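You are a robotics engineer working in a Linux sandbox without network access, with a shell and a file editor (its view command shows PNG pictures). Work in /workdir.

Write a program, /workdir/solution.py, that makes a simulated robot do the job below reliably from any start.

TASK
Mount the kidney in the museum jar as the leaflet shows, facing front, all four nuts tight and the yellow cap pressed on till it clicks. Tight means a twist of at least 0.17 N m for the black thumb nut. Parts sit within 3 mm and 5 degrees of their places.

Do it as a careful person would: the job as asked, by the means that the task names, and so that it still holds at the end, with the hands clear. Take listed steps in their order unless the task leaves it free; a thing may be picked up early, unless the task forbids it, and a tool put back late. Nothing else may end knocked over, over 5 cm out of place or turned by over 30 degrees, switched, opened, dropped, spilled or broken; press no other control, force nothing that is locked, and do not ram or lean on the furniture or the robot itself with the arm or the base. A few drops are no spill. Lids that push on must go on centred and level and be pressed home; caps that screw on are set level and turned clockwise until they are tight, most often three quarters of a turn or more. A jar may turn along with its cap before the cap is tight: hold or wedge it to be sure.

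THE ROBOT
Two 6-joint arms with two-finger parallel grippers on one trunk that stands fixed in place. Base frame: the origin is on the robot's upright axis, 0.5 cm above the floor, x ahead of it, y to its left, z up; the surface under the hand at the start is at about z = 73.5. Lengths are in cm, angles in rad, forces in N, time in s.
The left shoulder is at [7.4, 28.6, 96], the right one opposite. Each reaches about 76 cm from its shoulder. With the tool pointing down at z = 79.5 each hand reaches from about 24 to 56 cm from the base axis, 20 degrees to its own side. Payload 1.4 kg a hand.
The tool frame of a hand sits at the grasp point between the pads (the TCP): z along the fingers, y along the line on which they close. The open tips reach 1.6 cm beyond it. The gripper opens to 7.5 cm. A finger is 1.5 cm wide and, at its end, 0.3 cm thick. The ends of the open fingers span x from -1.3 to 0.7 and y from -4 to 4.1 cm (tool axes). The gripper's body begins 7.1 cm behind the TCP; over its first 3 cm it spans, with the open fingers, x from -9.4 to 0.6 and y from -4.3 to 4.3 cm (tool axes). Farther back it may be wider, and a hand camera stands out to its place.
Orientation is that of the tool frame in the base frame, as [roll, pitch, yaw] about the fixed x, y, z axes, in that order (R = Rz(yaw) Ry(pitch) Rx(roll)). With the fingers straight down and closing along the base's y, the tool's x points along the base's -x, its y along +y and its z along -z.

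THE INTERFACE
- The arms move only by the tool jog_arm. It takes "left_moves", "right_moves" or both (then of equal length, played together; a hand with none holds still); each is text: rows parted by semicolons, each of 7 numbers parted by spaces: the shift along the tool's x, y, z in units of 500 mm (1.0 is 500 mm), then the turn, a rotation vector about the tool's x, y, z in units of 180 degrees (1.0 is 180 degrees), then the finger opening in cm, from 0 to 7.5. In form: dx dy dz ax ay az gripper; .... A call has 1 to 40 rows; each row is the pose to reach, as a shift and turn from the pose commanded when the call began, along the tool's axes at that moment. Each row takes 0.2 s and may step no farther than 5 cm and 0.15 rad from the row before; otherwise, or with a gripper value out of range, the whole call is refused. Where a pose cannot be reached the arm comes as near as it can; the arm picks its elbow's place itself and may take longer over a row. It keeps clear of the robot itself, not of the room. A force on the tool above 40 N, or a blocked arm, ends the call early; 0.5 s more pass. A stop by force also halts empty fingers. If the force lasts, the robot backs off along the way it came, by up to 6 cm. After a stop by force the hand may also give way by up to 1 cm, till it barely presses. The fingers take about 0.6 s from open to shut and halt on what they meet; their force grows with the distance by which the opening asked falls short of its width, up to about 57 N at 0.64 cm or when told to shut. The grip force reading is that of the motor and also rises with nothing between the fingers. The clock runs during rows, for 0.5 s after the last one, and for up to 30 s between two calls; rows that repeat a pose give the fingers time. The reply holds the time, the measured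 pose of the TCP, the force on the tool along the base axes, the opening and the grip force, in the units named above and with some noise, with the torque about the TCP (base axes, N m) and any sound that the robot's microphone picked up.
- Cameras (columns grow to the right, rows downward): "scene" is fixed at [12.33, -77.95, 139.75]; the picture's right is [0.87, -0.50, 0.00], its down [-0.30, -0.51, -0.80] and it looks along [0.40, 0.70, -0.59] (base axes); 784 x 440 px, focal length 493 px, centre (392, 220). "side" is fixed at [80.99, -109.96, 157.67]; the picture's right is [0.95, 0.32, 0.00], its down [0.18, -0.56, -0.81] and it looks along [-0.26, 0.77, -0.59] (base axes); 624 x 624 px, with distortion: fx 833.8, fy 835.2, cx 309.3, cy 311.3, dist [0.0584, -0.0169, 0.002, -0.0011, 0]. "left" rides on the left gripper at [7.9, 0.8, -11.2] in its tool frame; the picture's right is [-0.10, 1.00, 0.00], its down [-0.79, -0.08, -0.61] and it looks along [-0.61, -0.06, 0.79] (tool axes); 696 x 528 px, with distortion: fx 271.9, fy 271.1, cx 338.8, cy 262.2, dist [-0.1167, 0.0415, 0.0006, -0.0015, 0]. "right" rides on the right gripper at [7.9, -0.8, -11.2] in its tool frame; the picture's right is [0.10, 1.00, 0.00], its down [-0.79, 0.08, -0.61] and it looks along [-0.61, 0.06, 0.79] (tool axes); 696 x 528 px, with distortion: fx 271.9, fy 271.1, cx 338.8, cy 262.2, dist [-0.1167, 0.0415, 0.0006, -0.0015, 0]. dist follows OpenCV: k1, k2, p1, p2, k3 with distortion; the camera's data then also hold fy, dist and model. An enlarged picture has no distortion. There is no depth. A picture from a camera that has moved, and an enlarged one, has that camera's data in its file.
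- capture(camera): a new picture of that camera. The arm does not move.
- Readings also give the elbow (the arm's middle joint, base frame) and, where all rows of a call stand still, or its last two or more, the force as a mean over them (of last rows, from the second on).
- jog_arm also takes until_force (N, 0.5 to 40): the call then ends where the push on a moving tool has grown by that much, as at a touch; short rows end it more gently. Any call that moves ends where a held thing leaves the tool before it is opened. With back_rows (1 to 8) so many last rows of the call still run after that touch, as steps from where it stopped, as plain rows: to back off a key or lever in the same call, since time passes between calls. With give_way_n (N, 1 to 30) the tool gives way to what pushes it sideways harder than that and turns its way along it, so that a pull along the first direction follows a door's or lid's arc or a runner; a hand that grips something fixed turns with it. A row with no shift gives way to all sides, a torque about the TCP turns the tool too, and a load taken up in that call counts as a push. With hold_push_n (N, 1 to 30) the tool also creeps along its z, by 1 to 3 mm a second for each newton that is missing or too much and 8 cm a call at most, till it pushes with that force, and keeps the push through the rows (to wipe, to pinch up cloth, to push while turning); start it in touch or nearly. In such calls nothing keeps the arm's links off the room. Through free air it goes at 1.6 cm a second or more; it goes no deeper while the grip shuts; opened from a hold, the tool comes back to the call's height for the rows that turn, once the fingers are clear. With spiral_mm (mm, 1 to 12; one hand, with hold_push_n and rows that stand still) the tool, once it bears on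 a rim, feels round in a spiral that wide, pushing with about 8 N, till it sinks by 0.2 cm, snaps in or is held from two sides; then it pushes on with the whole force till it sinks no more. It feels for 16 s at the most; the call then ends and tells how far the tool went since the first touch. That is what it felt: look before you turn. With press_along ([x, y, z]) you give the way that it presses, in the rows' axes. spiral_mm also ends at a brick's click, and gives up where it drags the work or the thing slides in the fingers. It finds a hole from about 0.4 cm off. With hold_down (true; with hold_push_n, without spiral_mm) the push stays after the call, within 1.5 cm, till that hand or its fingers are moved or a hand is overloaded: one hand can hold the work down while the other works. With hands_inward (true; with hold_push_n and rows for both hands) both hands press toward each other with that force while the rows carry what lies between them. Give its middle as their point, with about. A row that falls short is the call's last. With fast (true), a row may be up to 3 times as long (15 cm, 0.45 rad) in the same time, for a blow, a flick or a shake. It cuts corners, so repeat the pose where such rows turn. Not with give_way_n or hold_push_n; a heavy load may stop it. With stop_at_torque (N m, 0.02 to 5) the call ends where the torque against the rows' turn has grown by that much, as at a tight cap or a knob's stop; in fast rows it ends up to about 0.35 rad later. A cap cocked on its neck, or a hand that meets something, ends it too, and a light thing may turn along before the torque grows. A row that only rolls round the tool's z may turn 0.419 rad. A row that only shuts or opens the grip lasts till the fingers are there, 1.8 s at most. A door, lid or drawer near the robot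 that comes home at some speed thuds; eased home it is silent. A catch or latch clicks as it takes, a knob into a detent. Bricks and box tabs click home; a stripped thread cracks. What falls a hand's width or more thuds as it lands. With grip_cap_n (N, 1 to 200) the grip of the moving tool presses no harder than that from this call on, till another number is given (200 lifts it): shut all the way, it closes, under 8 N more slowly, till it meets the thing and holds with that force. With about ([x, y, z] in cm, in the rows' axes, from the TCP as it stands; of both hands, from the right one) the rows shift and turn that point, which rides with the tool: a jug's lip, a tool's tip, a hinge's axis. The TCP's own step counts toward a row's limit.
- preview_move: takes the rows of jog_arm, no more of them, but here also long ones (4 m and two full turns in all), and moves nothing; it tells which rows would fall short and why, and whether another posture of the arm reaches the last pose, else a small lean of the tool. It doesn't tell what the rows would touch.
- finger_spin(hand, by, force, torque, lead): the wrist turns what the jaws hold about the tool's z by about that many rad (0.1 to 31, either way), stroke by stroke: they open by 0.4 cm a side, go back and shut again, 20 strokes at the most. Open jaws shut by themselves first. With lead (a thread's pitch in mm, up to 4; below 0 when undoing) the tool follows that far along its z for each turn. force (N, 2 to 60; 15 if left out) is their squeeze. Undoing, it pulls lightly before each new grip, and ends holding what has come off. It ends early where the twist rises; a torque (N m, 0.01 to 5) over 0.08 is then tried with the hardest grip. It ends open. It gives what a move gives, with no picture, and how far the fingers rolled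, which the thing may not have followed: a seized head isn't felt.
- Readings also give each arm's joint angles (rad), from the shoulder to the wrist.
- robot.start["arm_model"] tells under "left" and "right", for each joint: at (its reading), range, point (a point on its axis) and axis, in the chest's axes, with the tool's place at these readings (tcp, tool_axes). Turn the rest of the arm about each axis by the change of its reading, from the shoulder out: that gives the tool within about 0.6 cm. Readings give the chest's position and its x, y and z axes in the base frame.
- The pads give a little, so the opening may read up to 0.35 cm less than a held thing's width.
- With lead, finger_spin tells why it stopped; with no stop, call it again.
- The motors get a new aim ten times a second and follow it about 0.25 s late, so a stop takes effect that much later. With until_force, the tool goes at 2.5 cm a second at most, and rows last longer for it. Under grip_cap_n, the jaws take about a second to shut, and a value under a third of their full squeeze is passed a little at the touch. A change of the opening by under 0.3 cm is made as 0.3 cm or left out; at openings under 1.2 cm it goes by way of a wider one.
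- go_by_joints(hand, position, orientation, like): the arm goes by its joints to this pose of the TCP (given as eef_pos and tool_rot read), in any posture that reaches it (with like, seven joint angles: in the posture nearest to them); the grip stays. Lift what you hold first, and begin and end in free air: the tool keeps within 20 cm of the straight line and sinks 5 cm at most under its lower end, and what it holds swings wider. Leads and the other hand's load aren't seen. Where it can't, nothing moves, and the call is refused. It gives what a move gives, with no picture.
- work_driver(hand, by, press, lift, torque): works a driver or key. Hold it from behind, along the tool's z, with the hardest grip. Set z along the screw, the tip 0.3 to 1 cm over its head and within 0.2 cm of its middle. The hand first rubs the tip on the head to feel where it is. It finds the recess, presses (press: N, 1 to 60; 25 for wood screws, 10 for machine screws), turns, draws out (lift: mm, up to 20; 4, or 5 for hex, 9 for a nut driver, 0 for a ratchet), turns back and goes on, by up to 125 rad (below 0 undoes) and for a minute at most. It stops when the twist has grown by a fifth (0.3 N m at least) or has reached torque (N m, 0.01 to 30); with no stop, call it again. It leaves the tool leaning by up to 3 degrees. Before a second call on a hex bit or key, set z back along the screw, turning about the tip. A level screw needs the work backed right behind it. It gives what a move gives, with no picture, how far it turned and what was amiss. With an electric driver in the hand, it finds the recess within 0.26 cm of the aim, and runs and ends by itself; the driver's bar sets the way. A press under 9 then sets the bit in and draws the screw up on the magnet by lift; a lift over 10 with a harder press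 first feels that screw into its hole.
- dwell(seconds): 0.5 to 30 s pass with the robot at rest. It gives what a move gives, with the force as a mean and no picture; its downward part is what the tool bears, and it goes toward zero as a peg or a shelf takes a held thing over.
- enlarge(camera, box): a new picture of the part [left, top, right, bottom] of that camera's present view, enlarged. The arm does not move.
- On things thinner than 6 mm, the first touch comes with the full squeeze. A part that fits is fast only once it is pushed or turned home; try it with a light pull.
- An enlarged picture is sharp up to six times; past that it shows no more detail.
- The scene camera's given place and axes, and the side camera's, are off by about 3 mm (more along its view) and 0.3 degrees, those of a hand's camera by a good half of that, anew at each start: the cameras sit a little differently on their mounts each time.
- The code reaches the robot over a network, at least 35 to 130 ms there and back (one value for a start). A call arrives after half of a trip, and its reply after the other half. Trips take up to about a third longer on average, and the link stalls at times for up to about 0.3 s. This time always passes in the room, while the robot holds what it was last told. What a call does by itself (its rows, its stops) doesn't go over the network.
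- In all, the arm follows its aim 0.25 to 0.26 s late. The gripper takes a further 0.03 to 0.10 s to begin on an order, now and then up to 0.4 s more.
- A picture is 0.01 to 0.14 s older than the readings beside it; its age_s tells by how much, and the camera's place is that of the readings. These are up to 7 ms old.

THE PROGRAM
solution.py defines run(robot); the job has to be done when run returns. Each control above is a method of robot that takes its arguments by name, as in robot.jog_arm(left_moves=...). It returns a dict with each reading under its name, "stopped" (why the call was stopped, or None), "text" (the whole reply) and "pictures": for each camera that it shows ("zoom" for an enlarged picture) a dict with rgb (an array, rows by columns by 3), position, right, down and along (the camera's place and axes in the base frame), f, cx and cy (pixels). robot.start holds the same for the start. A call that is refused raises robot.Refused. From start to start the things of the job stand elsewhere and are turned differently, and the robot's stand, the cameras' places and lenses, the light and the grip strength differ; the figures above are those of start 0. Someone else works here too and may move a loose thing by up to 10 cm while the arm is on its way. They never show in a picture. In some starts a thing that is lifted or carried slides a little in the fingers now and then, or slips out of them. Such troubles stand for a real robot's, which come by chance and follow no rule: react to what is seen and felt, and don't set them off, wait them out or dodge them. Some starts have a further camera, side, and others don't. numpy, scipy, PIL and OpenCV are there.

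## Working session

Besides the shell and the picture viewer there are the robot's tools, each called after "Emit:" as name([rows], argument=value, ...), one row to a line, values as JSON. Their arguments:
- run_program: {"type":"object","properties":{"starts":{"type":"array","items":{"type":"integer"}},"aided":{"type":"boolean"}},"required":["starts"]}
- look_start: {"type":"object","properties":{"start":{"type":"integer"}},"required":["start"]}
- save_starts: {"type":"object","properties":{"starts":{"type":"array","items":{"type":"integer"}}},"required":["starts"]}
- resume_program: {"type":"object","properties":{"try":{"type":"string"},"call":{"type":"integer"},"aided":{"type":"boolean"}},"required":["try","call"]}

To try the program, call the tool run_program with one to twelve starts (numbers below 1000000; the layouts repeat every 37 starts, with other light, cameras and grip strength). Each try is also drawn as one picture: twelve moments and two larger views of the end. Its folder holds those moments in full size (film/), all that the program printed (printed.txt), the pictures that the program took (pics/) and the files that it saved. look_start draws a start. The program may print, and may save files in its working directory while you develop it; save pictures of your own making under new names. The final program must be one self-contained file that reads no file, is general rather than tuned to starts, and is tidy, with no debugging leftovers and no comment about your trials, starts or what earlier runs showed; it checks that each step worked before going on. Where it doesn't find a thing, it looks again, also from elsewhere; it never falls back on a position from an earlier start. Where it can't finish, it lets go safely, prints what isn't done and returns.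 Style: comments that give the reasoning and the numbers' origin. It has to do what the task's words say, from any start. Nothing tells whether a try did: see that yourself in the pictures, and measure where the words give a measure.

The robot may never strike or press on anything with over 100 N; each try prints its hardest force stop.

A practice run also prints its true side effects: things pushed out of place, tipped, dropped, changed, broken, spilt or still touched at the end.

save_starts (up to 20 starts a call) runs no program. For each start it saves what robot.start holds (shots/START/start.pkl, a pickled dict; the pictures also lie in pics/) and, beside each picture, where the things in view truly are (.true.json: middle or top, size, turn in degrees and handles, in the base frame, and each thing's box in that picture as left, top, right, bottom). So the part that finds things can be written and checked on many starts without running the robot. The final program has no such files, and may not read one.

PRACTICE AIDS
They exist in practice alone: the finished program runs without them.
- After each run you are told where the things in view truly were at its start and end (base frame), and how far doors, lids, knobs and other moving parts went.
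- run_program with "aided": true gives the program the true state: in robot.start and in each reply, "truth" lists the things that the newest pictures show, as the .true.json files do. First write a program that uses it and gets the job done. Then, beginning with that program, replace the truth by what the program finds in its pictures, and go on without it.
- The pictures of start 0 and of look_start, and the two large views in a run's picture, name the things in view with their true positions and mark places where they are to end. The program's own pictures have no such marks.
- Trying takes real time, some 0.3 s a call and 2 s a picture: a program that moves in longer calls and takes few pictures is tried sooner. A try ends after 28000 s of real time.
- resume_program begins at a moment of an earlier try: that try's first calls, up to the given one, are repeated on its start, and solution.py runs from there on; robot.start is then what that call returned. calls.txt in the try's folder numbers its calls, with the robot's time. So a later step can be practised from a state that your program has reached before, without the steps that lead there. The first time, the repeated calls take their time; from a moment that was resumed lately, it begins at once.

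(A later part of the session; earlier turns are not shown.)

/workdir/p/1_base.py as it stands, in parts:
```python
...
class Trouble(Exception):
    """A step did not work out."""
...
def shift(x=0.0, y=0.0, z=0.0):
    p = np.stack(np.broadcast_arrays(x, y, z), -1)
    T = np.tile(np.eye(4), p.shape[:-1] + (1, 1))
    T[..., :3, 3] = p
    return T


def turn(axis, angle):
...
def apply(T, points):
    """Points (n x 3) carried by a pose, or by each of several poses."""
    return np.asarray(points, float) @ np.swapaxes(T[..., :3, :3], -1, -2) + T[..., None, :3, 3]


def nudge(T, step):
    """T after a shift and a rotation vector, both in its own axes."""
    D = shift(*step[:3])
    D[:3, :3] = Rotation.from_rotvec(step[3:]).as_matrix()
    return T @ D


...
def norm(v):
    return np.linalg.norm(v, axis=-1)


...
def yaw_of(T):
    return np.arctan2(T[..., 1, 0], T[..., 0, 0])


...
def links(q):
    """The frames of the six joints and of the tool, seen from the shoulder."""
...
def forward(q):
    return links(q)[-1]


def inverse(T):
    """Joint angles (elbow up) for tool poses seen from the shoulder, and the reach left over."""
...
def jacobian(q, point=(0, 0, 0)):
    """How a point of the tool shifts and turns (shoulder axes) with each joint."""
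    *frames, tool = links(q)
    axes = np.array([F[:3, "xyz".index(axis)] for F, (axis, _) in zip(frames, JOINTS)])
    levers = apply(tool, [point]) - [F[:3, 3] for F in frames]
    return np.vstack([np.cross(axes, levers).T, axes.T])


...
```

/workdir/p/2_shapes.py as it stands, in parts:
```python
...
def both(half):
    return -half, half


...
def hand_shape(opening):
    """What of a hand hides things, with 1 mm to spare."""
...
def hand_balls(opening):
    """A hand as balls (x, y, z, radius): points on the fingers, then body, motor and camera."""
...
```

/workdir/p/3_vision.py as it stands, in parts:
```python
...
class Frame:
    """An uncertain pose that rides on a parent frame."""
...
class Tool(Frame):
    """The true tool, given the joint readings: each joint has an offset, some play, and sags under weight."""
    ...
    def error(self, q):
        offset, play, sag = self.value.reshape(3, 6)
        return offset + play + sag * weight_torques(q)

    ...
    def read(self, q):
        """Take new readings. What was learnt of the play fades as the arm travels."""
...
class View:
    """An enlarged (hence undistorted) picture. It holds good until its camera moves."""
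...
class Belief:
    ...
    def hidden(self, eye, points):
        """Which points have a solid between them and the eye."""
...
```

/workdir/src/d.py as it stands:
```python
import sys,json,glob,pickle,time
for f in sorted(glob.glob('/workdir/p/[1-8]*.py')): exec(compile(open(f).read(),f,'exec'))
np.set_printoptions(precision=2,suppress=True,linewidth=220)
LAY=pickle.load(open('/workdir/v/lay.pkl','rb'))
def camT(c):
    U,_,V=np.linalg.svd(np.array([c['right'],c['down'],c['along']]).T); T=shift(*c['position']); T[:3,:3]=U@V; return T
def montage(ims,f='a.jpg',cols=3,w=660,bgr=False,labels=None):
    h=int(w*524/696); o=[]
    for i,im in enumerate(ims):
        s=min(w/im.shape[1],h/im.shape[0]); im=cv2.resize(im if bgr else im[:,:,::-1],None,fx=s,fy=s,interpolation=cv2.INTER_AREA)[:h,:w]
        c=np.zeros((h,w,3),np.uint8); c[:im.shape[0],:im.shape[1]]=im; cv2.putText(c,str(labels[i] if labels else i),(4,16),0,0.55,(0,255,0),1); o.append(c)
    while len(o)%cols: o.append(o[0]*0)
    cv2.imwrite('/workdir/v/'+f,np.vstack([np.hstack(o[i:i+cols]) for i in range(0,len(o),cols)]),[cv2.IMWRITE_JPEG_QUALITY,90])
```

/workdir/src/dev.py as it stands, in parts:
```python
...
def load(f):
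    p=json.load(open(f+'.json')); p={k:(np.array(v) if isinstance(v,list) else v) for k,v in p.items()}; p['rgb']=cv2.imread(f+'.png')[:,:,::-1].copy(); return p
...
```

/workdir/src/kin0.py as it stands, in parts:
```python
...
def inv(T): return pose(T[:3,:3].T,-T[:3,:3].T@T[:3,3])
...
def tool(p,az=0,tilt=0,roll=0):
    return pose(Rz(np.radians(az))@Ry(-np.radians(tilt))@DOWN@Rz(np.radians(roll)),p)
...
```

```bash
cd /workdir; cat src/kin0.py; cat src/e5.py; cat src/feas.py
```

```text
import time, pickle
import numpy as np
import cv2
from scipy.spatial.transform import Rotation as Rot

def rotv(v): return Rot.from_rotvec(np.asarray(v,float)).as_matrix()
def logr(R): return Rot.from_matrix(R).as_rotvec()
def Rz(a): return rotv([0,0,a])
def Ry(a): return rotv([0,a,0])
def Rx(a): return rotv([a,0,0])
def pose(R=np.eye(3),p=(0,0,0)):
    T=np.eye(4); T[:3,:3]=R; T[:3,3]=p; return T
def inv(T): return pose(T[:3,:3].T,-T[:3,:3].T@T[:3,3])
DOWN=np.diag([-1.,1,-1])
J=[0,1,3,4,5,6]
class Kin:
    def __init__(s,start,h):
        m=start['arm_model'][h]
        s.at=np.array(m['at'])[J]; s.rng=np.array(m['range'])[J]
        c=np.array([0,0,96.])
        s.pt=np.array(m['point'])[J]+c; s.ax=np.array(m['axis'])[J]; s.ax/=np.linalg.norm(s.ax,axis=1)[:,None]
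        U,_,V=np.linalg.svd(np.array(m['tool_axes']).T)
        s.T0=pose(U@V,np.array(m['tcp'])+c)
    def fk(s,q,full=False):
        T=np.eye(4); P=[];A=[]
        for i in range(6):
            P.append(T[:3,:3]@s.pt[i]+T[:3,3]); A.append(T[:3,:3]@s.ax[i])
            R=rotv(s.ax[i]*(q[i]-s.at[i])); T=T@pose(R,s.pt[i]-R@s.pt[i])
        T=T@s.T0
        return (T,np.array(P),np.array(A)) if full else T
    def jac(s,q):
        T,P,A=s.fk(q,True)
        return T,np.vstack([np.cross(A,T[:3,3]-P).T,A.T])
class Bot:
    def __init__(s,robot):
        s.r=robot; s.last=robot.start
        s.cmd={h:s.read(h) for h in('left','right')}
        s.g={h:s.last[h+'_width'] for h in('left','right')}
        s.log=[]
    def read(s,h): return pose(Rot.from_euler('xyz',s.last[h+'_tool_rot']).as_matrix(),s.last[h+'_eef_pos'])
    def rows(s,h,Ts,g,step=3.0,astep=0.12,hold=0):
        out=[];C=s.cmd[h];A=C
        for B in Ts:
            w=logr(A[:3,:3].T@B[:3,:3]); d=B[:3,3]-A[:3,3]
            n=max(1,int(np.ceil(max(np.linalg.norm(d)/step,np.linalg.norm(w)/astep))))
            for k in range(1,n+1): out.append(pose(A[:3,:3]@rotv(w*k/n),A[:3,3]+d*k/n))
            A=B
        return out+[out[-1]]*hold
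    def text(s,h,rows,g):
        C=inv(s.cmd[h]); o=[]
        for T in rows:
            D=C@T; o.append(' '.join('%.6f'%x for x in [*(D[:3,3]/50),*(logr(D[:3,:3])/np.pi),min(7.5,max(0,g))]))
        return '; '.join(o)
    def move(s,h,Ts,g=None,step=3.0,astep=0.12,hold=0,**kw):
        if isinstance(Ts,np.ndarray): Ts=[Ts]
        if g is not None: s.g[h]=g
        rows=s.rows(h,Ts,s.g[h],step,astep,hold)
        for i in range(0,len(rows),40):
            c=rows[i:i+40]
            s.last=s.r.jog_arm(**{h+'_moves':s.text(h,c,s.g[h])},**kw)
            s.cmd[h]=c[-1]
            if s.last['stopped']:
                print('STOP',s.last['stopped']); s.cmd[h]=s.read(h); break
        return s.last
    def show(s,h,tag=''):
        M=s.read(h);C=s.cmd[h]
        print(tag,'cmd',C[:3,3].round(2),'err',(M[:3,3]-C[:3,3]).round(2),np.degrees(logr(M[:3,:3]@C[:3,:3].T)).round(2),'F',s.last[h+'_force'],s.last[h+'_ft_torque'],'q',s.last[h+'_joint angles'],'w',s.last[h+'_width'],s.last[h+'_grasp_force'])
def tool(p,az=0,tilt=0,roll=0):
    return pose(Rz(np.radians(az))@Ry(-np.radians(tilt))@DOWN@Rz(np.radians(roll)),p)
R0=np.array([[0,0,1.],[0,1,0],[-1,0,0]])
BASE={'left':np.array([6.,30,96]),'right':np.array([6.,-30,96])}
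LO=np.array([-2.5,-1.535,0.035-np.pi/2,-1.535,-1.535,-2.059]);HI=np.array([2.5,2.059,3.054-np.pi/2,1.535,1.535,2.059])
def fk(h,a):
    R=Rz(a[0]); p=BASE[h]+R@[2,0,0]
    R=R@Ry(a[1]); p=p+R@[0,0,26.4]
    R=R@Ry(a[2]); p=p+R@[24.5,0,6]
    R=R@Ry(a[3]); p=p+R@[7.4,0,0]
    R=R@Rz(a[4])@Rx(a[5]); p=p+R@[16.63,0,-4.4]
    return pose(R@R0,p)
def ik(h,T):
    R=T[:3,:3]@R0.T; W=T[:3,3]-R@[16.63,0,-4.4]-BASE[h]
    a1=np.arctan2(W[1],W[0]); R=Rz(-a1)@R
    z=R[:,0]; a5=np.arcsin(z[1]); P=np.arctan2(-z[2],z[0])
    Q=Rz(-a5)@Ry(-P)@R; a6=np.arctan2(Q[2,1],Q[1,1])
    r=np.hypot(W[0],W[1])-2-7.4*np.cos(P); u=W[2]+7.4*np.sin(P)
    L1,L2=26.4,np.hypot(24.5,6); c=(r*r+u*u-L1*L1-L2*L2)/(2*L1*L2)
    if abs(c)>1: return None
    e=np.arccos(c); a2=np.arctan2(r,u)-np.arctan2(L2*np.sin(e),L1+L2*c); a3=e-np.arctan2(24.5,6)
    return np.array([a1,a2,a3,P-a2-a3,a5,a6])
def ok(a,m=0.03): return a is not None and (a>LO+m).all() and (a<HI-m).all()
def jmove(b,h,T,g=None,**kw):
    a=ik(h,b.cmd[h]); c=ik(h,T) if np.shape(T)==(4,4) else np.array(T)
    assert ok(c),(c,T)
    n=int(np.ceil(max(np.abs(c-a).max()/0.08,1)))
    return b.move(h,[fk(h,a+(c-a)*k/n) for k in range(1,n+1)],g,step=4.5,astep=0.14,**kw)
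def camT(c):
    U,_,V=np.linalg.svd(np.array([c['right'],c['down'],c['along']]).T); return pose(U@V,c['position'])
def lookpose(h,TC,eye,at,rolls=range(-120,121,10)):
    z=np.array(at,float)-eye; z/=np.linalg.norm(z); x=np.cross([0,0,1],z); x/=np.linalg.norm(x); R=np.array([x,np.cross(z,x),z]).T
    best=None
    for r in rolls:
        T=pose(R@Rz(np.radians(r))@Rx(-0.35),eye)@inv(TC); a=ik(h,T)
        if ok(a,0.1):
            c=abs(r)
            if best is None or c<best[0]: best=(c,T)
def run(robot):
    b=Bot(robot); log=[]; rng=np.random.default_rng(0)
    jmove(b,'left',tool([30,42,105],25,35))
    h='right'; T0=tool([58,-25,97],15,50); a0=ik(h,T0)
    r=robot.go_by_joints(hand=h,position=T0[:3,3].tolist(),orientation=Rot.from_matrix(T0[:3,:3]).as_euler('xyz').tolist()); b.last=r; b.cmd[h]=T0
    def Q():
        q=b.last[h+'_joint angles']; a=np.array([q[0],q[1],q[3]-np.pi/2,q[4],np.pi/2-q[5],q[6]])
        p=fk(h,a)[:3,3]; J=np.array([fk(h,a+d*1e-4)[:3,3]-p for d in np.eye(6)]).T/1e-4
        return a+J.T@np.linalg.solve(J@J.T+np.eye(3)*(0.008/0.0006)**2,b.last[h+'_eef_pos']-p)
    def play(As,tag,goal):
        rows=[fk(h,a) for a in As]; r=b.last=robot.jog_arm(right_moves=b.text(h,rows,7.5)); b.cmd[h]=rows[-1]
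        log.append((tag,np.array(As),Q(),goal))
    A=np.array([.008,.014,.012,.016,.016,.016]); D=np.array([2.8,5.7,2.2,3.8,3.7,3.3])*1e-3
    for f in(.35,.6,.9):
        for i in range(8):
            s=(-1)**i; ph=(-1)**(i//2); a=a0+rng.uniform(-.004,.004,6); play([a-s*.02]*3+[a]*2+[a+A*f*ph*(-1)**k for k in range(6)]+[a],('const',f,s,ph),a)
    def down(k): T=T0.copy(); T[2,3]-=k; return ik(h,T)
    for mode in('comp','comp1.4','dith','kick'):
      for step in(0.15,0.5):
        for k in list(range(1,9))+[8,8,8]+list(range(7,-1,-1))+[0,0,0]:
            a=down(k*step); q=Q(); s=np.tanh((a-q)/.001)
            if mode=='comp': play([a+D*s],(mode,step,k),a)
            if mode=='comp1.4': play([q+(a-q)*t+1.3*D*s for t in(.3,.6,1)],(mode,step,k),a)
            if mode=='dith': play([q+(a-q)*min(1,(j+1)/3)+A*.75*(-1)**j*(1-j/14) for j in range(10)]+[a],(mode,step,k),a)
            if mode=='kick': play([a+1.6*D*s,a+0.5*D*s],(mode,step,k),a)
    pickle.dump(log,open('data.pkl','wb'))
from dev import *
L=pickle.load(open('v/lay.pkl','rb'))
def ikv(h,T):
    R=T[...,:3,:3]@R0.T; W=T[...,:3,3]-R@[16.63,0,-4.4]-BASE[h]
    a1=np.arctan2(W[...,1],W[...,0]); c,s=np.cos(a1)[...,None],np.sin(a1)[...,None]
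    X=c*R[...,0,:]+s*R[...,1,:]; Y=-s*R[...,0,:]+c*R[...,1,:]; Z=R[...,2,:]
    a5=np.arcsin(Y[...,0].clip(-1,1)); P=np.arctan2(-Z[...,0],X[...,0]); a6=np.arctan2(-Y[...,2],Y[...,1])
    r=np.hypot(W[...,0],W[...,1])-2-7.4*np.cos(P); u=W[...,2]+7.4*np.sin(P)
    L1,L2=26.4,np.hypot(24.5,6); d=np.hypot(r,u); c=((d*d-L1*L1-L2*L2)/(2*L1*L2)).clip(-1,1)
    e=np.arccos(c); a2=np.arctan2(r,u)-np.arctan2(L2*np.sin(e),L1+L2*c); a3=e-np.arctan2(24.5,6)
    a=np.stack([a1,a2,a3,P-a2-a3,a5,a6],-1)
    return a,np.minimum(np.minimum(a-LO,HI-a).min(-1)*10,L1+L2-d)
def grasp(phi,flip,x,z=10.2):
    p=np.radians(phi); zz=np.array([np.sin(p),0,-np.cos(p)]); y=np.array([0,flip,0.]); return pose(np.array([np.cross(y,zz),y,zz]).T,[x,0,z])
if __name__=='__main__':
  T=tool([45,10,90],10,30,25); print(ik('left',T),ikv('left',T))
  PH=np.arange(-80,81,10)
  for k,o in L.items():
    s='%2d'%k
    for h in('left','right'):
      for what,Ps in(('J',[o['jar']@pose(p=[0,2.15,z]) for z in(3.5,9,14.8)]),('H',[o['holder']@pose(p=[0,3.6,z]) for z in(.8,5)])):
        Ps=np.array(Ps); t=''
        for ph in PH:
            m=max(ikv(h,Ps@grasp(ph,f,x))[1].min() for f in(1,-1) for x in([-3.8] if ph>30 else [3.8] if ph<-30 else[-3.8,0,3.8]))
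            t+='.' if m<0 else str(min(9,int(m*2)))
        s+=' | %s%s %s'%(h[0],what,t)
    print(s)
```

View /workdir/start0/pics/000_scene.png

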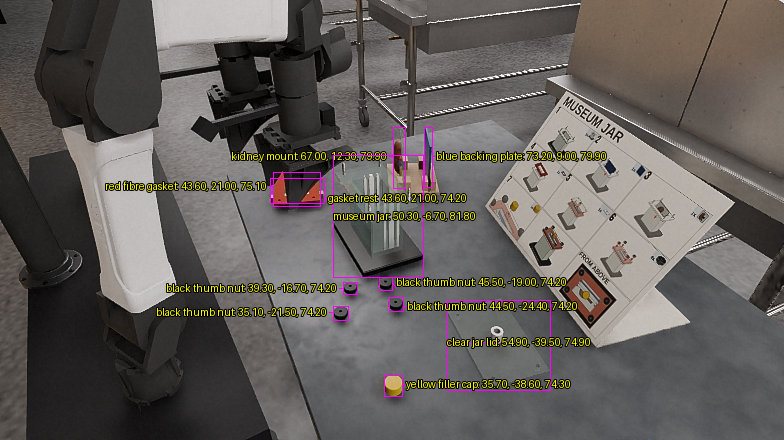

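View /workdir/start0/pics/000_side.png

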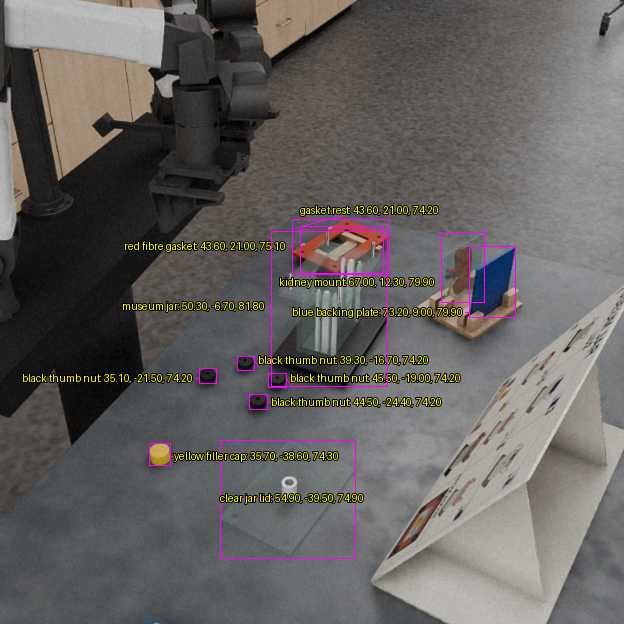

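```bash
cd /workdir; cat start0/pics/000_scene.json; cat start0/pics/000_right.json; cat shots/0/pics/000_scene.true.json | head -c 5000; ls runs/006_start0 runs/006_start0/pics runs/005_start0/pics; cat src/dev.py; cat src/geo1.py | head -60
```

```text
{"position": [12.33, -77.95, 139.75], "right": [0.866, -0.5, 0.0], "down": [-0.2967, -0.514, -0.8048], "along": [0.4024, 0.697, -0.5935], "f": 493.1, "cx": 392.0, "cy": 220.0, "age_s": 0.096}{"position": [21.52, -16.68, 110.78], "right": [-0.0976, 0.9952, 0.0078], "down": [0.7862, 0.0723, 0.6137], "along": [0.6103, 0.0661, -0.7895], "f": 271.9, "cx": 338.8, "cy": 262.2, "fy": 271.1, "dist": [-0.1167, 0.0415, 0.0006, -0.0015, 0], "model": "radial", "age_s": 0.037}{"time_s": 0.0, "things": [{"name": "blue backing plate", "centre": [73.2, 9.0, 79.9], "size": [10.2, 0.5, 11.2], "yaw": -118.0, "tilt": 0, "foot_top_z": [74.3, 85.5], "box": [424, 127, 432, 187]}, {"name": "kidney mount", "centre": [67.0, 12.3, 79.9], "size": [10.2, 2.3, 11.2], "yaw": -118.0, "tilt": 2, "foot_top_z": [74.2, 85.5], "box": [393, 127, 405, 188]}, {"name": "red fibre gasket", "centre": [43.6, 21.0, 75.1], "size": [16.4, 10.6, 0.4], "yaw": -111.0, "tilt": 0, "foot_top_z": [74.9, 75.3], "box": [273, 172, 320, 206]}, {"name": "clear jar lid", "centre": [54.9, -39.5, 74.9], "size": [16.4, 10.6, 2.8], "yaw": 77.0, "tilt": 0, "foot_top_z": [73.5, 76.3], "box": [447, 300, 550, 390]}, {"name": "black thumb nut", "centre": [39.3, -16.7, 74.2], "size": [2.5, 2.5, 1.4], "yaw": 158.0, "tilt": 0, "foot_top_z": [73.5, 74.9], "box": [343, 282, 357, 294]}, {"name": "black thumb nut", "centre": [35.1, -21.5, 74.2], "size": [2.5, 2.5, 1.4], "yaw": 26.0, "tilt": 0, "foot_top_z": [73.5, 74.9], "box": [333, 306, 348, 320]}, {"name": "black thumb nut", "centre": [45.5,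 -19.0, 74.2], "size": [2.5, 2.5, 1.4], "yaw": -27.0, "tilt": 0, "foot_top_z": [73.5, 74.9], "box": [379, 277, 392, 290]}, {"name": "black thumb nut", "centre": [44.5, -24.4, 74.2], "size": [2.5, 2.5, 1.4], "yaw": 146.0, "tilt": 0, "foot_top_z": [73.5, 74.9], "box": [389, 297, 403, 311]}, {"name": "yellow filler cap", "centre": [35.7, -38.6, 74.3], "size": [2.7, 2.7, 1.6], "yaw": -18.0, "tilt": 0, "foot_top_z": [73.5, 75.1], "box": [384, 375, 402, 396]}, {"name": "museum jar", "centre": [50.3, -6.7, 81.8], "size": [18.0, 13.0, 16.7], "yaw": -96.0, "tilt": 0, "foot_top_z": [73.5, 90.2], "box": [333, 155, 423, 277]}, {"name": "gasket rest", "centre": [43.6, 21.0, 74.2], "size": [10.0, 12.4, 1.4], "yaw": -111.0, "tilt": 0, "foot_top_z": [73.5, 74.9], "box": [270, 178, 324, 203]}]}runs/005_start0/pics:
000_left.json
000_left.png
000_right.json
000_right.png
000_scene.json
000_scene.png
000_side.json
000_side.png
004_zoom.json
004_zoom.png
005_zoom.json
005_zoom.png
006_zoom.json
006_zoom.png
007_zoom.json
007_zoom.png
008_zoom.json
008_zoom.png
009_zoom.json
009_zoom.png
010_zoom.json
010_zoom.png
011_zoom.json
011_zoom.png
012_zoom.json
012_zoom.png
013_zoom.json
013_zoom.png
015_zoom.json
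015_zoom.png
018_zoom.json
018_zoom.png
020_zoom.json
020_zoom.png
023_zoom.json
023_zoom.png
025_zoom.json
025_zoom.png
027_zoom.json
027_zoom.png
030_zoom.json
030_zoom.png
032_zoom.json
032_zoom.png
035_zoom.json
035_zoom.png
037_zoom.json
037_zoom.png
041_zoom.json
041_zoom.png
044_zoom.json
044_zoom.png
046_zoom.json
046_zoom.png
049_zoom.json
049_zoom.png
051_zoom.json
051_zoom.png
054_zoom.json
054_zoom.png
056_zoom.json
056_zoom.png
173_zoom.json
173_zoom.png

runs/006_start0:
calls.txt
data.pkl
film
film.png
pics
printed.txt
solution.py

runs/006_start0/pics:
000_left.json
000_left.png
000_right.json
000_right.png
000_scene.json
000_scene.png
000_side.json
000_side.png
006_zoom.json
006_zoom.png
007_zoom.json
007_zoom.png
008_zoom.json
008_zoom.png
010_zoom.json
010_zoom.png
011_zoom.json
011_zoom.png
012_zoom.json
012_zoom.png
015_zoom.json
015_zoom.png
016_zoom.json
016_zoom.png
017_zoom.json
017_zoom.png
018_zoom.json
018_zoom.png
020_zoom.json
020_zoom.png
022_zoom.json
022_zoom.png
025_zoom.json
025_zoom.png
027_zoom.json
027_zoom.png
029_zoom.json
029_zoom.png
033_zoom.json
033_zoom.png
036_zoom.json
036_zoom.png
038_zoom.json
038_zoom.png
041_zoom.json
041_zoom.png
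043_zoom.json
043_zoom.png
049_zoom.json
049_zoom.png
050_zoom.json
050_zoom.png
051_zoom.json
051_zoom.png
052_zoom.json
052_zoom.png
054_zoom.json
054_zoom.png
055_zoom.json
055_zoom.png
058_zoom.json
058_zoom.png
059_zoom.json
059_zoom.png
061_zoom.json
061_zoom.png
062_zoom.json
062_zoom.png
063_zoom.json
063_zoom.png
064_zoom.json
064_zoom.png
067_zoom.json
067_zoom.png
068_zoom.json
068_zoom.png
069_zoom.json
069_zoom.png
070_zoom.json
070_zoom.png
072_zoom.json
072_zoom.png
073_zoom.json
073_zoom.png
import sys,json,glob; sys.path.insert(0,'/workdir/src')
from kin0 import *
np.set_printoptions(precision=2,suppress=True,linewidth=220)
def load(f):
    p=json.load(open(f+'.json')); p={k:(np.array(v) if isinstance(v,list) else v) for k,v in p.items()}; p['rgb']=cv2.imread(f+'.png')[:,:,::-1].copy(); return p
def ray(p,uv,T=None):
    T=camT(p) if T is None else T
    d=T[:3,:3]@[(uv[0]-p['cx'])/p['f'],(uv[1]-p['cy'])/p['f'],1]; return T[:3,3],d/np.linalg.norm(d)
def tri(rays):
    A=sum(np.eye(3)-np.outer(d,d) for o,d in rays); b=sum((np.eye(3)-np.outer(d,d))@o for o,d in rays); return np.linalg.solve(A,b)
def flat(x,y,z,yaw): return pose(Rz(np.radians(yaw)),[x,y,z])
def montage(ims,f,cols=3,w=696,bgr=False):
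    h=int(w*524/696); o=[]
    for i,im in enumerate(ims):
        s=min(w/im.shape[1],h/im.shape[0]); im=cv2.resize(im if bgr else im[:,:,::-1],None,fx=s,fy=s,interpolation=cv2.INTER_AREA)[:h,:w]
        c=np.zeros((h,w,3),np.uint8); c[:im.shape[0],:im.shape[1]]=im; cv2.putText(c,str(i),(4,16),0,0.55,(0,255,0),1); o.append(c)
    while len(o)%cols: o.append(o[0]*0)
    cv2.imwrite('/workdir/v/'+f,np.vstack([np.hstack(o[i:i+cols]) for i in range(0,len(o),cols)]),[cv2.IMWRITE_JPEG_QUALITY,90])
from dev import *
exec(open('/workdir/src/vis0.py').read())
S=shapes(G)
H=flat(70.03,10.7,73.5,-118)
B=[Frame(flat(50.3,-6.7,73.5,-96),None,S['jar'],'jar'),Frame(flat(43.6,21,74.9,-111),None,S['gasket'],'gasket'),Frame(flat(54.9,-39.5,73.5,77),None,S['lid'],'lid'),Frame(flat(35.7,-38.6,73.5,0),None,S['cap'],'cap'),
   Frame(H,None,S['holder'],'holder'),Frame(flat(73.2,9,74.3,-118),None,S['plate'],'plate'),Frame(H@pose(Rx(0.035),[0,-2.35,0.8]),None,S['mount'],'mount')]+[Frame(flat(x,y,73.5,0),None,S['nut'],'nut') for x,y in((39.3,-16.7),(35.1,-21.5),(45.5,-19),(44.5,-24.4))]
P=pickle.load(open('runs/005_start0/data.pkl','rb'))[1][:27]+pickle.load(open('runs/006_start0/data.pkl','rb'))[:20]
if __name__=='__main__':
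  ims=[];Ts=[]
  for i,p in enumerate(P):
    t=time.time()
    F=Frame(camT(p)); v=View(p,F); hand=p['cam'] in('left','right')
    bl=[Frame(inv(camT(p))@p['read'][p['cam']],F,fingers(7.5))] if hand else []
    best=None
    for seed in range(3):
        F.T=camT(p) if not(i and np.abs(p['position']-P[i-1]['position']).max()<0.1) else Ts[-1]
        obs=fit([v],B,{F:(0.5,0.03) if hand else (0.3,0.005)},bl,(1,0.4,0,0),seed)
        q=np.concatenate([o['q'] for o in obs]).mean()
        if best is None or q>best[0]: best=(q,F.T,obs)
    q,F.T,obs=best; Ts.append(F.T)
    print(i,p['cam'],'%.2f'%q,F.T[:3,3]-p['position'],np.degrees(logr(F.T[:3,:3]@camT(p)[:3,:3].T)),'%.1f'%(time.time()-t))
    ims.append(draw(v,obs))
  pickle.dump(Ts,open('v/Ts.pkl','wb'))
  montage([ims[i] for i in(0,7,10,15,22,27,29,36,38,39,42,44)],'a.jpg',3,620)
```

```bash
cd /workdir; for i in 006 007 008; do cat runs/006_start0/pics/${i}_zoom.json; echo; done; head -20 runs/006_start0/calls.txt | cut -c1-200; cat > /tmp/a.py <<'E'
exec(open('/workdir/src/d.py').read())
s=pickle.load(open('/workdir/shots/3/start.pkl','rb'))
print(s.keys()); print(s['text'][:1500]); print({k:(v if k!='rgb' else v.shape) for k,v in s['pictures']['left'].items()})
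for k,o in LAY.items():
    f=lambda T:'%3.0f %3.0f %4.0f'%(T[0,3],T[1,3],yaw_of(T)/DEG)
    d=o['holder'][:2,3]-[6,30]
    print('%2d'%k,'z %.1f'%o['z'],'jar',f(o['jar']),'| hold',f(o['holder']),'(r %.0f a %.0f)'%(norm(d),np.arctan2(d[1],d[0])/DEG),'| gas',f(o['gasket']),'| lid',f(o['lid']),'| cap',f(o['cap'])[:7])
E
python3 /tmp/a.py
```

```text
{"position": [45.11, -21.99, 105.25], "right": [-0.8896, 0.0502, -0.4539], "down": [-0.3199, 0.641, 0.6977], "along": [0.3259, 0.766, -0.5542], "f": 648.3, "cx": 203.8, "cy": 418.0, "age_s": 0.024}
{"position": [45.11, -21.98, 105.25], "right": [-0.8896, 0.0502, -0.454], "down": [-0.32, 0.6409, 0.6978], "along": [0.3259, 0.766, -0.5541], "f": 1789.6, "cx": 134.5, "cy": 411.4, "age_s": 0.018}
{"position": [45.11, -21.98, 105.26], "right": [-0.8896, 0.0502, -0.454], "down": [-0.32, 0.6409, 0.6978], "along": [0.326, 0.766, -0.554], "f": 1198.4, "cx": 110.4, "cy": 782.6, "age_s": 0.044}
1 3.8 s jog_arm
2 6.8 s jog_arm
3 12.7 s jog_arm
4 12.8 s enlarge
5 12.8 s enlarge
6 12.9 s enlarge
7 14.1 s jog_arm
8 14.1 s enlarge
9 14.2 s enlarge
10 14.3 s enlarge
11 17.9 s jog_arm
12 17.9 s enlarge
13 18.0 s enlarge
14 18.0 s enlarge
15 18.1 s enlarge
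16 20.1 s jog_arm
17 20.2 s enlarge
18 22.1 s jog_arm
19 22.2 s enlarge
20 24.4 s jog_arm
dict_keys(['stopped', 'text', 'clock', 'left_eef_pos', 'left_tool_rot', 'left_force', 'left_ft_torque', 'left_width', 'left_grasp_force', 'left_joint angles', 'left_elbow', 'right_eef_pos', 'right_tool_rot', 'right_force', 'right_ft_torque', 'right_width', 'right_grasp_force', 'right_joint angles', 'right_elbow', 'chest position', 'chest axes', 'pictures', 'arm_model'])
clock: 0.0
left_eef_pos: [24.24, 12.63, 103.36]
left_tool_rot: [-3.135, 0.0, -3.142]
left_force: [-0.6, 1.0, 1.0]
left_ft_torque: [0.03, 0.0, 0.0]
left_width: 7.49
left_grasp_force: 0.1
left_joint angles: [0.653, 0.065, 0.0, 1.546, 1.527, 1.566, 0.653]
left_elbow: [8.93, 27.81, 122.3]
right_eef_pos: [26.26, -7.9, 100.8]
right_tool_rot: [-3.138, 0.007, -3.14]
right_force: [0.0, -1.0, 0.5]
right_ft_torque: [0.0, -0.02, -0.03]
right_width: 7.49
right_grasp_force: 0.1
right_joint angles: [0.735, 0.23, 0.0, 1.456, 1.452, 1.578, 0.733]
right_elbow: [12.02, -24.61, 121.7]
chest position: [-0.0, 0.0, 96.01]
chest axes: [[1.0, 0.0, 0.0], [0.0, 1.0, 0.0], [0.0, 0.0, 1.0]]
{'position': array([ 16.38,  13.57, 114.7 ]), 'right': array([ 0.1 ,  1.  , -0.01]), 'down': array([ 0.79, -0.07,  0.61]), 'along': array([ 0.61, -0.06, -0.79]), 'f': 271.9, 'cx': 338.8, 'cy': 262.2, 'fy': 271.1, 'dist': array([-0.12,  0.04,  0.  , -0.  ,  0.  ]), 'model': 'radial', 'age_s': 0.102, 'rgb': (528, 696, 3)}
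 0 z 73.5 jar  50  -7  -96 | hold  70  11 -118 (r 67 a -17) | gas  44  21 -111 | lid  55 -40   77 | cap  36 -39
 1 z 74.3 jar  54  -7  -79 | hold  57  18  -66 (r 53 a -14) | gas  38  20  -87 | lid  65 -31  169 | cap  51 -35
 2 z 73.0 jar  54  -0  -90 | hold  61  24  -83 (r 55 a -7) | gas  40  19  -92 | lid  63 -30  -54 | cap  43 -28
 3 z 74.8 jar  50   5  -82 | hold  65  22  -94 (r 60 a -8) | gas  36  32 -119 | lid  60 -14 -155 | cap  37 -33
 4 z 74.2 jar  51   9  -75 | hold  61  33  -89 (r 55 a 4) | gas  40  36  -43 | lid  60 -11  -92 | cap  40 -17
 5 z 73.1 jar  57   3  -60 | hold  50  26  -52 (r 44 a -6) | gas  34  19  -72 | lid  78 -15 -133 | cap  58 -24
 6 z 73.9 jar  56   9  -90 | hold  67  28  -88 (r 61 a -2) | gas  48  32  -72 | lid  59 -14  -98 | cap  40 -22
 7 z 73.7 jar  50   1  -92 | hold  63  21  -81 (r 58 a -9) | gas  39  30 -111 | lid  55 -33  145 | cap  42 -23
 8 z 73.8 jar  59  -4  -88 | hold  75  17 -123 (r 70 a -11) | gas  54  23  -71 | lid  66 -27  146 | cap  51 -47
 9 z 73.5 jar  60   2  -88 | hold  63  27 -106 (r 57 a -3) | gas  45  22  -89 | lid  72 -24  -25 | cap  51 -36
10 z 73.0 jar  52   1  -92 | hold  67  20  -73 (r 62 a -9) | gas  38  23  -81 | lid  55 -21  -77 | cap  39 -29
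11 z 74.4 jar  48  -8  -96 | hold  53  17  -93 (r 49 a -16) | gas  38  13  -96 | lid  52 -32   99 | cap  42 -44
12 z 73.3 jar  51  -7 -102 | hold  64  10  -82 (r 61 a -19) | gas  41  19 -108 | lid  47 -33   79 | cap  33 -39
13 z 73.9 jar  51   0  -83 | hold  60  23  -63 (r 54 a -7) | gas  38  28  -55 | lid  62 -32  -66 | cap  49 -34
14 z 74.8 jar  56  -1 -102 | hold  66  17 -103 (r 62 a -13) | gas  52  26 -115 | lid  66 -34 -104 | cap  43 -32
15 z 74.7 jar  58  -4 -103 | hold  72  18  -74 (r 67 a -10) | gas  52  24 -101 | lid  58 -30   81 | cap  48 -29
16 z 73.9 jar  51   2  -93 | hold  63  25  -75 (r 58 a -5) | gas  44  22  -93 | lid  57 -24   91 | cap  32 -17
17 z 74.2 jar  51   2  -85 | hold  63  24 -105 (r 58 a -6) | gas  37  26  -87 | lid  68 -24  -80 | cap  41 -30
18 z 74.1 jar  52  -8 -103 | hold  64  11  -75 (r 61 a -18) | gas  42  13 -107 | lid  38  -7 -104 | cap  38 -24
19 z 74.4 jar  50   5  -96 | hold  59  24 -121 (r 54 a -6) | gas  42  30  -87 | lid  50 -28   55 | cap  38 -18
20 z 73.2 jar  53   0  -93 | hold  67  18 -102 (r 62 a -11) | gas  40  28  -75 | lid  59 -24  -21 | cap  51 -37
21 z 74.4 jar  54  -3  -86 | hold  57  18 -110 (r 52 a -13) | gas  40  18  -67 | lid  60 -32   46 | cap  46 -38
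22 z 73.4 jar  56  -4  -92 | hold  64  20  -76 (r 58 a -10) | gas  41  19  -88 | lid  62 -31  -17 | cap  43 -28
23 z 73.0 jar  53 -11  -96 | hold  67  12  -79 (r 64 a -17) | gas  42  17  -87 | lid  70 -10  175 | cap  34 -46
24 z 74.6 jar  58  -7  -93 | hold  67  13 -106 (r 63 a -15) | gas  47  21 -101 | lid  65 -32   27 | cap  44 -20
25 z 74.4 jar  49  13  -81 | hold  56  38  -69 (r 50 a 9) | gas  33  39  -59 | lid  62 -12  169 | cap  50 -25
26 z 73.4 jar  51  19  -82 | hold  50  45  -88 (r 46 a 19) | gas  33  42  -81 | lid  61   1   15 | cap  44 -11
27 z 74.8 jar  60   6  -94 | hold  68  31  -78 (r 62 a 1) | gas  50  27  -75 | lid  63 -21  165 | cap  39 -22
28 z 75.0 jar  52  -2  -98 | hold  69  18 -111 (r 64 a -11) | gas  52  21 -127 | lid  56 -26   66 | cap  39 -30
29 z 73.7 jar  50  -4  -95 | hold  57  16 -126 (r 53 a -15) | gas  38  24  -90 | lid  52 -28   98 | cap  31 -26
30 z 74.9 jar  52  -7  -97 | hold  62  13 -104 (r 59 a -17) | gas  43  16 -108 | lid  57 -31  -33 | cap  30 -34
31 z 73.5 jar  56  -8 -102 | hold  64  16  -91 (r 59 a -14) | gas  48  22 -114 | lid  56 -36  -16 | cap  44 -47
32 z 73.8 jar  51   3  -85 | hold  57  27 -124 (r 51 a -4) | gas  36  24  -71 | lid  60 -28  -72 | cap  48 -24
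33 z 74.1 jar  50 -17 -100 | hold  58   2 -116 (r 59 a -28) | gas  40  13 -103 | lid  50 -50   48 | cap  38 -47
34 z 73.1 jar  52   6  -94 | hold  60  32 -122 (r 54 a 2) | gas  41  31 -109 | lid  59 -27   88 | cap  30 -29
35 z 73.3 jar  57  10  -87 | hold  67  35  -64 (r 61 a 5) | gas  47  38  -66 | lid  64 -17   84 | cap  45 -27
36 z 74.9 jar  54   3  -95 | hold  67  22 -112 (r 62 a -7) | gas  44  31 -127 | lid  55 -21   76 | cap  37 -34
```

```bash
cd /workdir; cat > p/4_arms.py <<'E'
# ---------------------------------------------------------------------------
# Cameras and arms.
# ---------------------------------------------------------------------------

class Camera(Frame):
    def __init__(self, robot, belief, name, parent, parent_as_read, spread):
        self.robot, self.name, self.lens = robot, name, robot.start["pictures"][name]
        T = shift(*self.lens["position"])
        T[:3, :3] = Rotation.from_matrix(np.array([self.lens[k] for k in ("right", "down", "along")]).T).as_matrix()
        super().__init__(belief, inv(parent_as_read) @ T, parent, spread)
        self.size = np.array(self.lens["rgb"].shape[1::-1])

    def pixels(self, seen):
        """Where points given in the camera's axes fall in its plain, distorted picture."""
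        flat = (seen[..., :2] / np.maximum(seen[..., 2:], 0.1)).clip(-3, 3)
        k1, k2 = self.lens.get("dist", (0, 0))[:2]
        r2 = (flat ** 2).sum(-1, keepdims=True)
        return flat * (1 + k1 * r2 + k2 * r2 ** 2) * self.lens["f"] + [self.lens["cx"], self.lens["cy"]]

    def sees(self, points):
        pixels = self.pixels(apply(inv(self.pose), points))
        return (pixels > 3).all(1) & (pixels < self.size - 3).all(1) & ~self.belief.hidden(self.pose[:3, 3], points)

    def look(self, points=None, margin=1.0):
        """A picture, enlarged as far as it still holds these points with a margin in cm."""
        box = np.r_[0, 0, self.size]
        if points is not None:
            seen = apply(inv(self.pose), points)
            pixels = self.pixels(np.vstack([seen + [m, m, 0] for m in both(margin)])).clip(0, self.size)
            low, high = pixels.min(0), pixels.max(0)
            size = self.size * np.clip(((high - low) / self.size).max(), 1 / 6, 1)
            corner = np.clip((low + high - size) / 2, 0, self.size - size)
            box = np.r_[corner, corner + size]
        reply = self.robot.enlarge(camera=self.name, box=box.round().astype(int).tolist())
        return View(reply["pictures"]["zoom"], self)


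class Arm:
    """One arm. Motion is planned in joint readings and sent as rows of tool poses."""

    FRICTION = np.array([2.8, 5.7, 2.2, 3.8, 3.7, 3.3]) * 1e-3      # how far a joint stops short, measured (rad)
    STIFFNESS = np.array([80, 80, 80, 10, 10, 10]) * 100.0          # measured, N cm per rad

    def __init__(self, robot, belief, side, on_reply):
        self.robot, self.side, self.on_reply = robot, side, on_reply
        self.outward = 1 if side == "left" else -1
        self.shoulder = Frame(belief, SHOULDERS[side], None, [0.6, 0.6, 0.6, 0.015, 0.02, 0.015])
        self.tool = Tool(belief, self.shoulder)
        self.width = None
        self.take(robot.start)
        self.camera = Camera(robot, belief, side, self.tool, SHOULDERS[side] @ forward(self.q),
                             [0.17, 0.17, 0.25, 0.004, 0.004, 0.004])
        self.opening = 7.5
        self.told = self.q              # the posture last commanded
        self.trim = np.zeros(6)         # what has to be added to a command to make up for a load
        self.held = None

    def take(self, reply):
        """Take in new readings. The TCP reads finer than the joints do, so it refines them."""
        r, mirror = reply[self.side + "_joint angles"], -self.outward
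        q = np.array([mirror * r[0], r[1], r[3] - np.pi / 2, r[4], mirror * (np.pi / 2 - r[5]), mirror * r[6]])
        J = jacobian(q)[:3]
        miss = reply[self.side + "_eef_pos"] - (SHOULDERS[self.side] @ forward(q))[:3, 3]
        self.tool.read(q + J.T @ np.linalg.solve(J @ J.T + np.eye(3) * (0.008 / 0.0006) ** 2, miss))
        if self.width is None or abs(self.width - reply[self.side + "_width"]) > 0.02:
            self.width = max(reply[self.side + "_width"], 0)
            self.tool.shape = hand_shape(self.width)

    @property
    def q(self):
        return self.tool.readings

    @property
    def pose(self):
        return self.tool.pose

    def pose_at(self, q):
        return self.shoulder.pose @ forward(q + self.tool.error(q))

    def solve(self, T):
        """The readings at which the true tool is at T, and the ease of that posture:
        the cm of reach or the tenths of a rad to a joint's limit, whichever is less."""
        true, reach = inverse(inv(self.shoulder.pose) @ T)
        q = true - self.tool.error(true)
        q = true - self.tool.error(q)
        reach = np.minimum(reach, inverse(forward(q))[1])
        limits = np.minimum(np.minimum(q, true) - LOWEST, HIGHEST - np.maximum(q, true)).min(-1)
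        return q, np.minimum(10 * limits, reach)

    def balls(self, q, opening=None, load=True):
        """The arm at these postures as balls: their middles and their radii."""
        frames = [self.shoulder.pose @ F for F in links(q + self.tool.error(q))]
        hand = hand_balls(self.width if opening is None else opening)
        if self.held and load:
            hand = np.vstack([hand, np.pad(apply(self.held.value, self.held.shape.points), ((0, 0), (0, 1)))])
        parts = [(frames[6], hand), (frames[3], WRIST_BALLS), (frames[2], FOREARM_BALLS)]
        return np.concatenate([apply(F, b[:, :3]) for F, b in parts], -2), np.concatenate([b[:, 3] for _, b in parts])

    def play(self, postures, openings=None, **options):
        """Send postures as rows, in as many calls as it takes. Returns the last reply."""
        postures = np.array(postures)
        openings = np.full(len(postures), self.opening) if openings is None else openings
        done = 0
        while done < len(postures):
            steps = np.array([gap(forward(self.told), T) for T in forward(postures[done:done + 40])])
            # A rotation vector wraps round at half a turn.
            steps = steps[np.maximum.accumulate(norm(steps[:, 3:])) < 2.8]
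            rows = np.c_[steps[:, :3] / 50, steps[:, 3:] / np.pi, openings[done:done + len(steps)]]
            options[self.side + "_moves"] = "; ".join(" ".join(f"{v:.6f}" for v in row) for row in rows)
            reply = self.robot.jog_arm(**options)
            done += len(steps)
            self.told, self.opening = postures[done - 1], openings[done - 1]
            self.on_reply(reply)
            if reply["stopped"]:
                self.told = self.q + self.trim
                raise Trouble(f"the {self.side} arm was stopped: {reply['stopped']}")
        return reply

    def follow(self, corners, pace=4.0):
        """Go through postures, at most `pace` cm a row, starting and ending gently."""
        corners = np.vstack([self.told, np.atleast_2d(corners) + self.trim])
        fine = np.vstack([np.linspace(a, b, 12) for a, b in zip(corners, corners[1:])])
        T = forward(fine)
        turned = Rotation.from_matrix(np.swapaxes(T[:-1, :3, :3], 1, 2) @ T[1:, :3, :3]).magnitude()
        cost = np.max([norm(np.diff(T[:, :3, 3], axis=0)), 33 * turned, 25 * np.abs(np.diff(fine, axis=0)).max(1)], 0)
        along = np.r_[0, np.cumsum(cost)]
        n = int(along[-1] / pace + 2.5)
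        strides = np.minimum(np.minimum(np.arange(n), np.arange(n)[::-1]) * 0.4 + 0.4, 1)
        at = np.cumsum(strides) / strides.sum() * along[-1]
        self.play(np.array([np.interp(at, along, joint) for joint in fine.T]).T)

    def line(self, T, start=None):
        """Poses about 1 cm apart on the straight way to T."""
        start = self.pose if start is None else start
        step = gap(start, T)
        n = int(max(norm(step[:3]), 20 * norm(step[3:]))) + 1
        return np.array([nudge(start, step * (i + 1) / n) for i in range(n)])

    def glide(self, T, pace=1.5):
        """Straight to T."""
        q, ease = self.solve(self.line(T))
        if ease.min() < 0.02:
            raise Trouble(f"the {self.side} arm can't reach there")
        onward = np.tanh((q - np.vstack([self.q, q[:-1]])) / 0.001)
        self.follow(q + self.FRICTION * onward, pace)

    def kick(self, T, learn=0.0):
        """A fine step to T. Friction holds each joint back, so it is told to go a little too far, then eased."""
        q, ease = self.solve(T)
        if ease < 0.02:
            raise Trouble(f"the {self.side} arm can't reach there")
        extra = self.FRICTION * np.tanh((q - self.q) / 0.001)
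        self.play([q + self.trim + 1.6 * extra, q + self.trim + 0.5 * extra])
        self.trim = (self.trim + learn * (q - self.q)).clip(-0.08, 0.08)

    def settle(self, T, point=PAD, within=0.05, tries=6):
        """In free air, bring a point of the tool close to where it is at T."""
        step = gap(self.pose, T)
        if norm(step[:3]) > 0.6 or norm(step[3:]) > 0.04:
            self.glide(T)
        for _ in range(tries):
            miss = norm(apply(T, [point]) - apply(self.pose, [point]))[0]
            if miss < within and norm(gap(self.pose, T)[3:]) < within / 8:
                break
            self.kick(T, learn=0.7 if miss > 0.15 else 0.3)

    def fingers(self, opening, force=None):
        """Set the opening; with a force, shut on something no harder than that."""
        self.play([self.told] * 4, [opening] * 4, **({"grip_cap_n": force} if force else {}))


E
python3 - <<'E'
import re
s=open('/workdir/p/2_shapes.py').read()
s=s.rstrip()+'''


# The wrist in the frame of the fourth joint and the forearm in that of the third, as balls.
WRIST_BALLS = np.array([(0, 0, 0, 4.2), (3.7, 0, 1.5, 4), (7.4, 0, 3, 4), (7.4, 0, 0, 3.5)])
FOREARM_BALLS = np.array([(0, 0, 0, 5.5)] + [(x, 0, 6, 4) for x in (4, 8, 12, 16, 20)])


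'''
open('/workdir/p/2_shapes.py','w').write(s)
E
ls runs/007_start8/pics runs/007_start8/film runs/006_start0/film
```

```text
runs/006_start0/film:
00_0s.png
01_7s.png
02_13s.png
03_18s.png
04_24s.png
05_31s.png
06_43s.png
07_50s.png
08_57s.png
09_63s.png
10_70s.png
11_74s.png

runs/007_start8/film:
00_0s.png
01_0s.png
02_5s.png
03_5s.png
04_5s.png
05_5s.png
06_6s.png
07_6s.png
08_6s.png
09_6s.png
10_6s.png
11_6s.png

runs/007_start8/pics:
000_left.json
000_left.png
000_right.json
000_right.png
000_scene.json
000_scene.png
000_side.json
000_side.png
004_zoom.json
004_zoom.png
005_zoom.json
005_zoom.png
006_scene.json
006_scene.png
```

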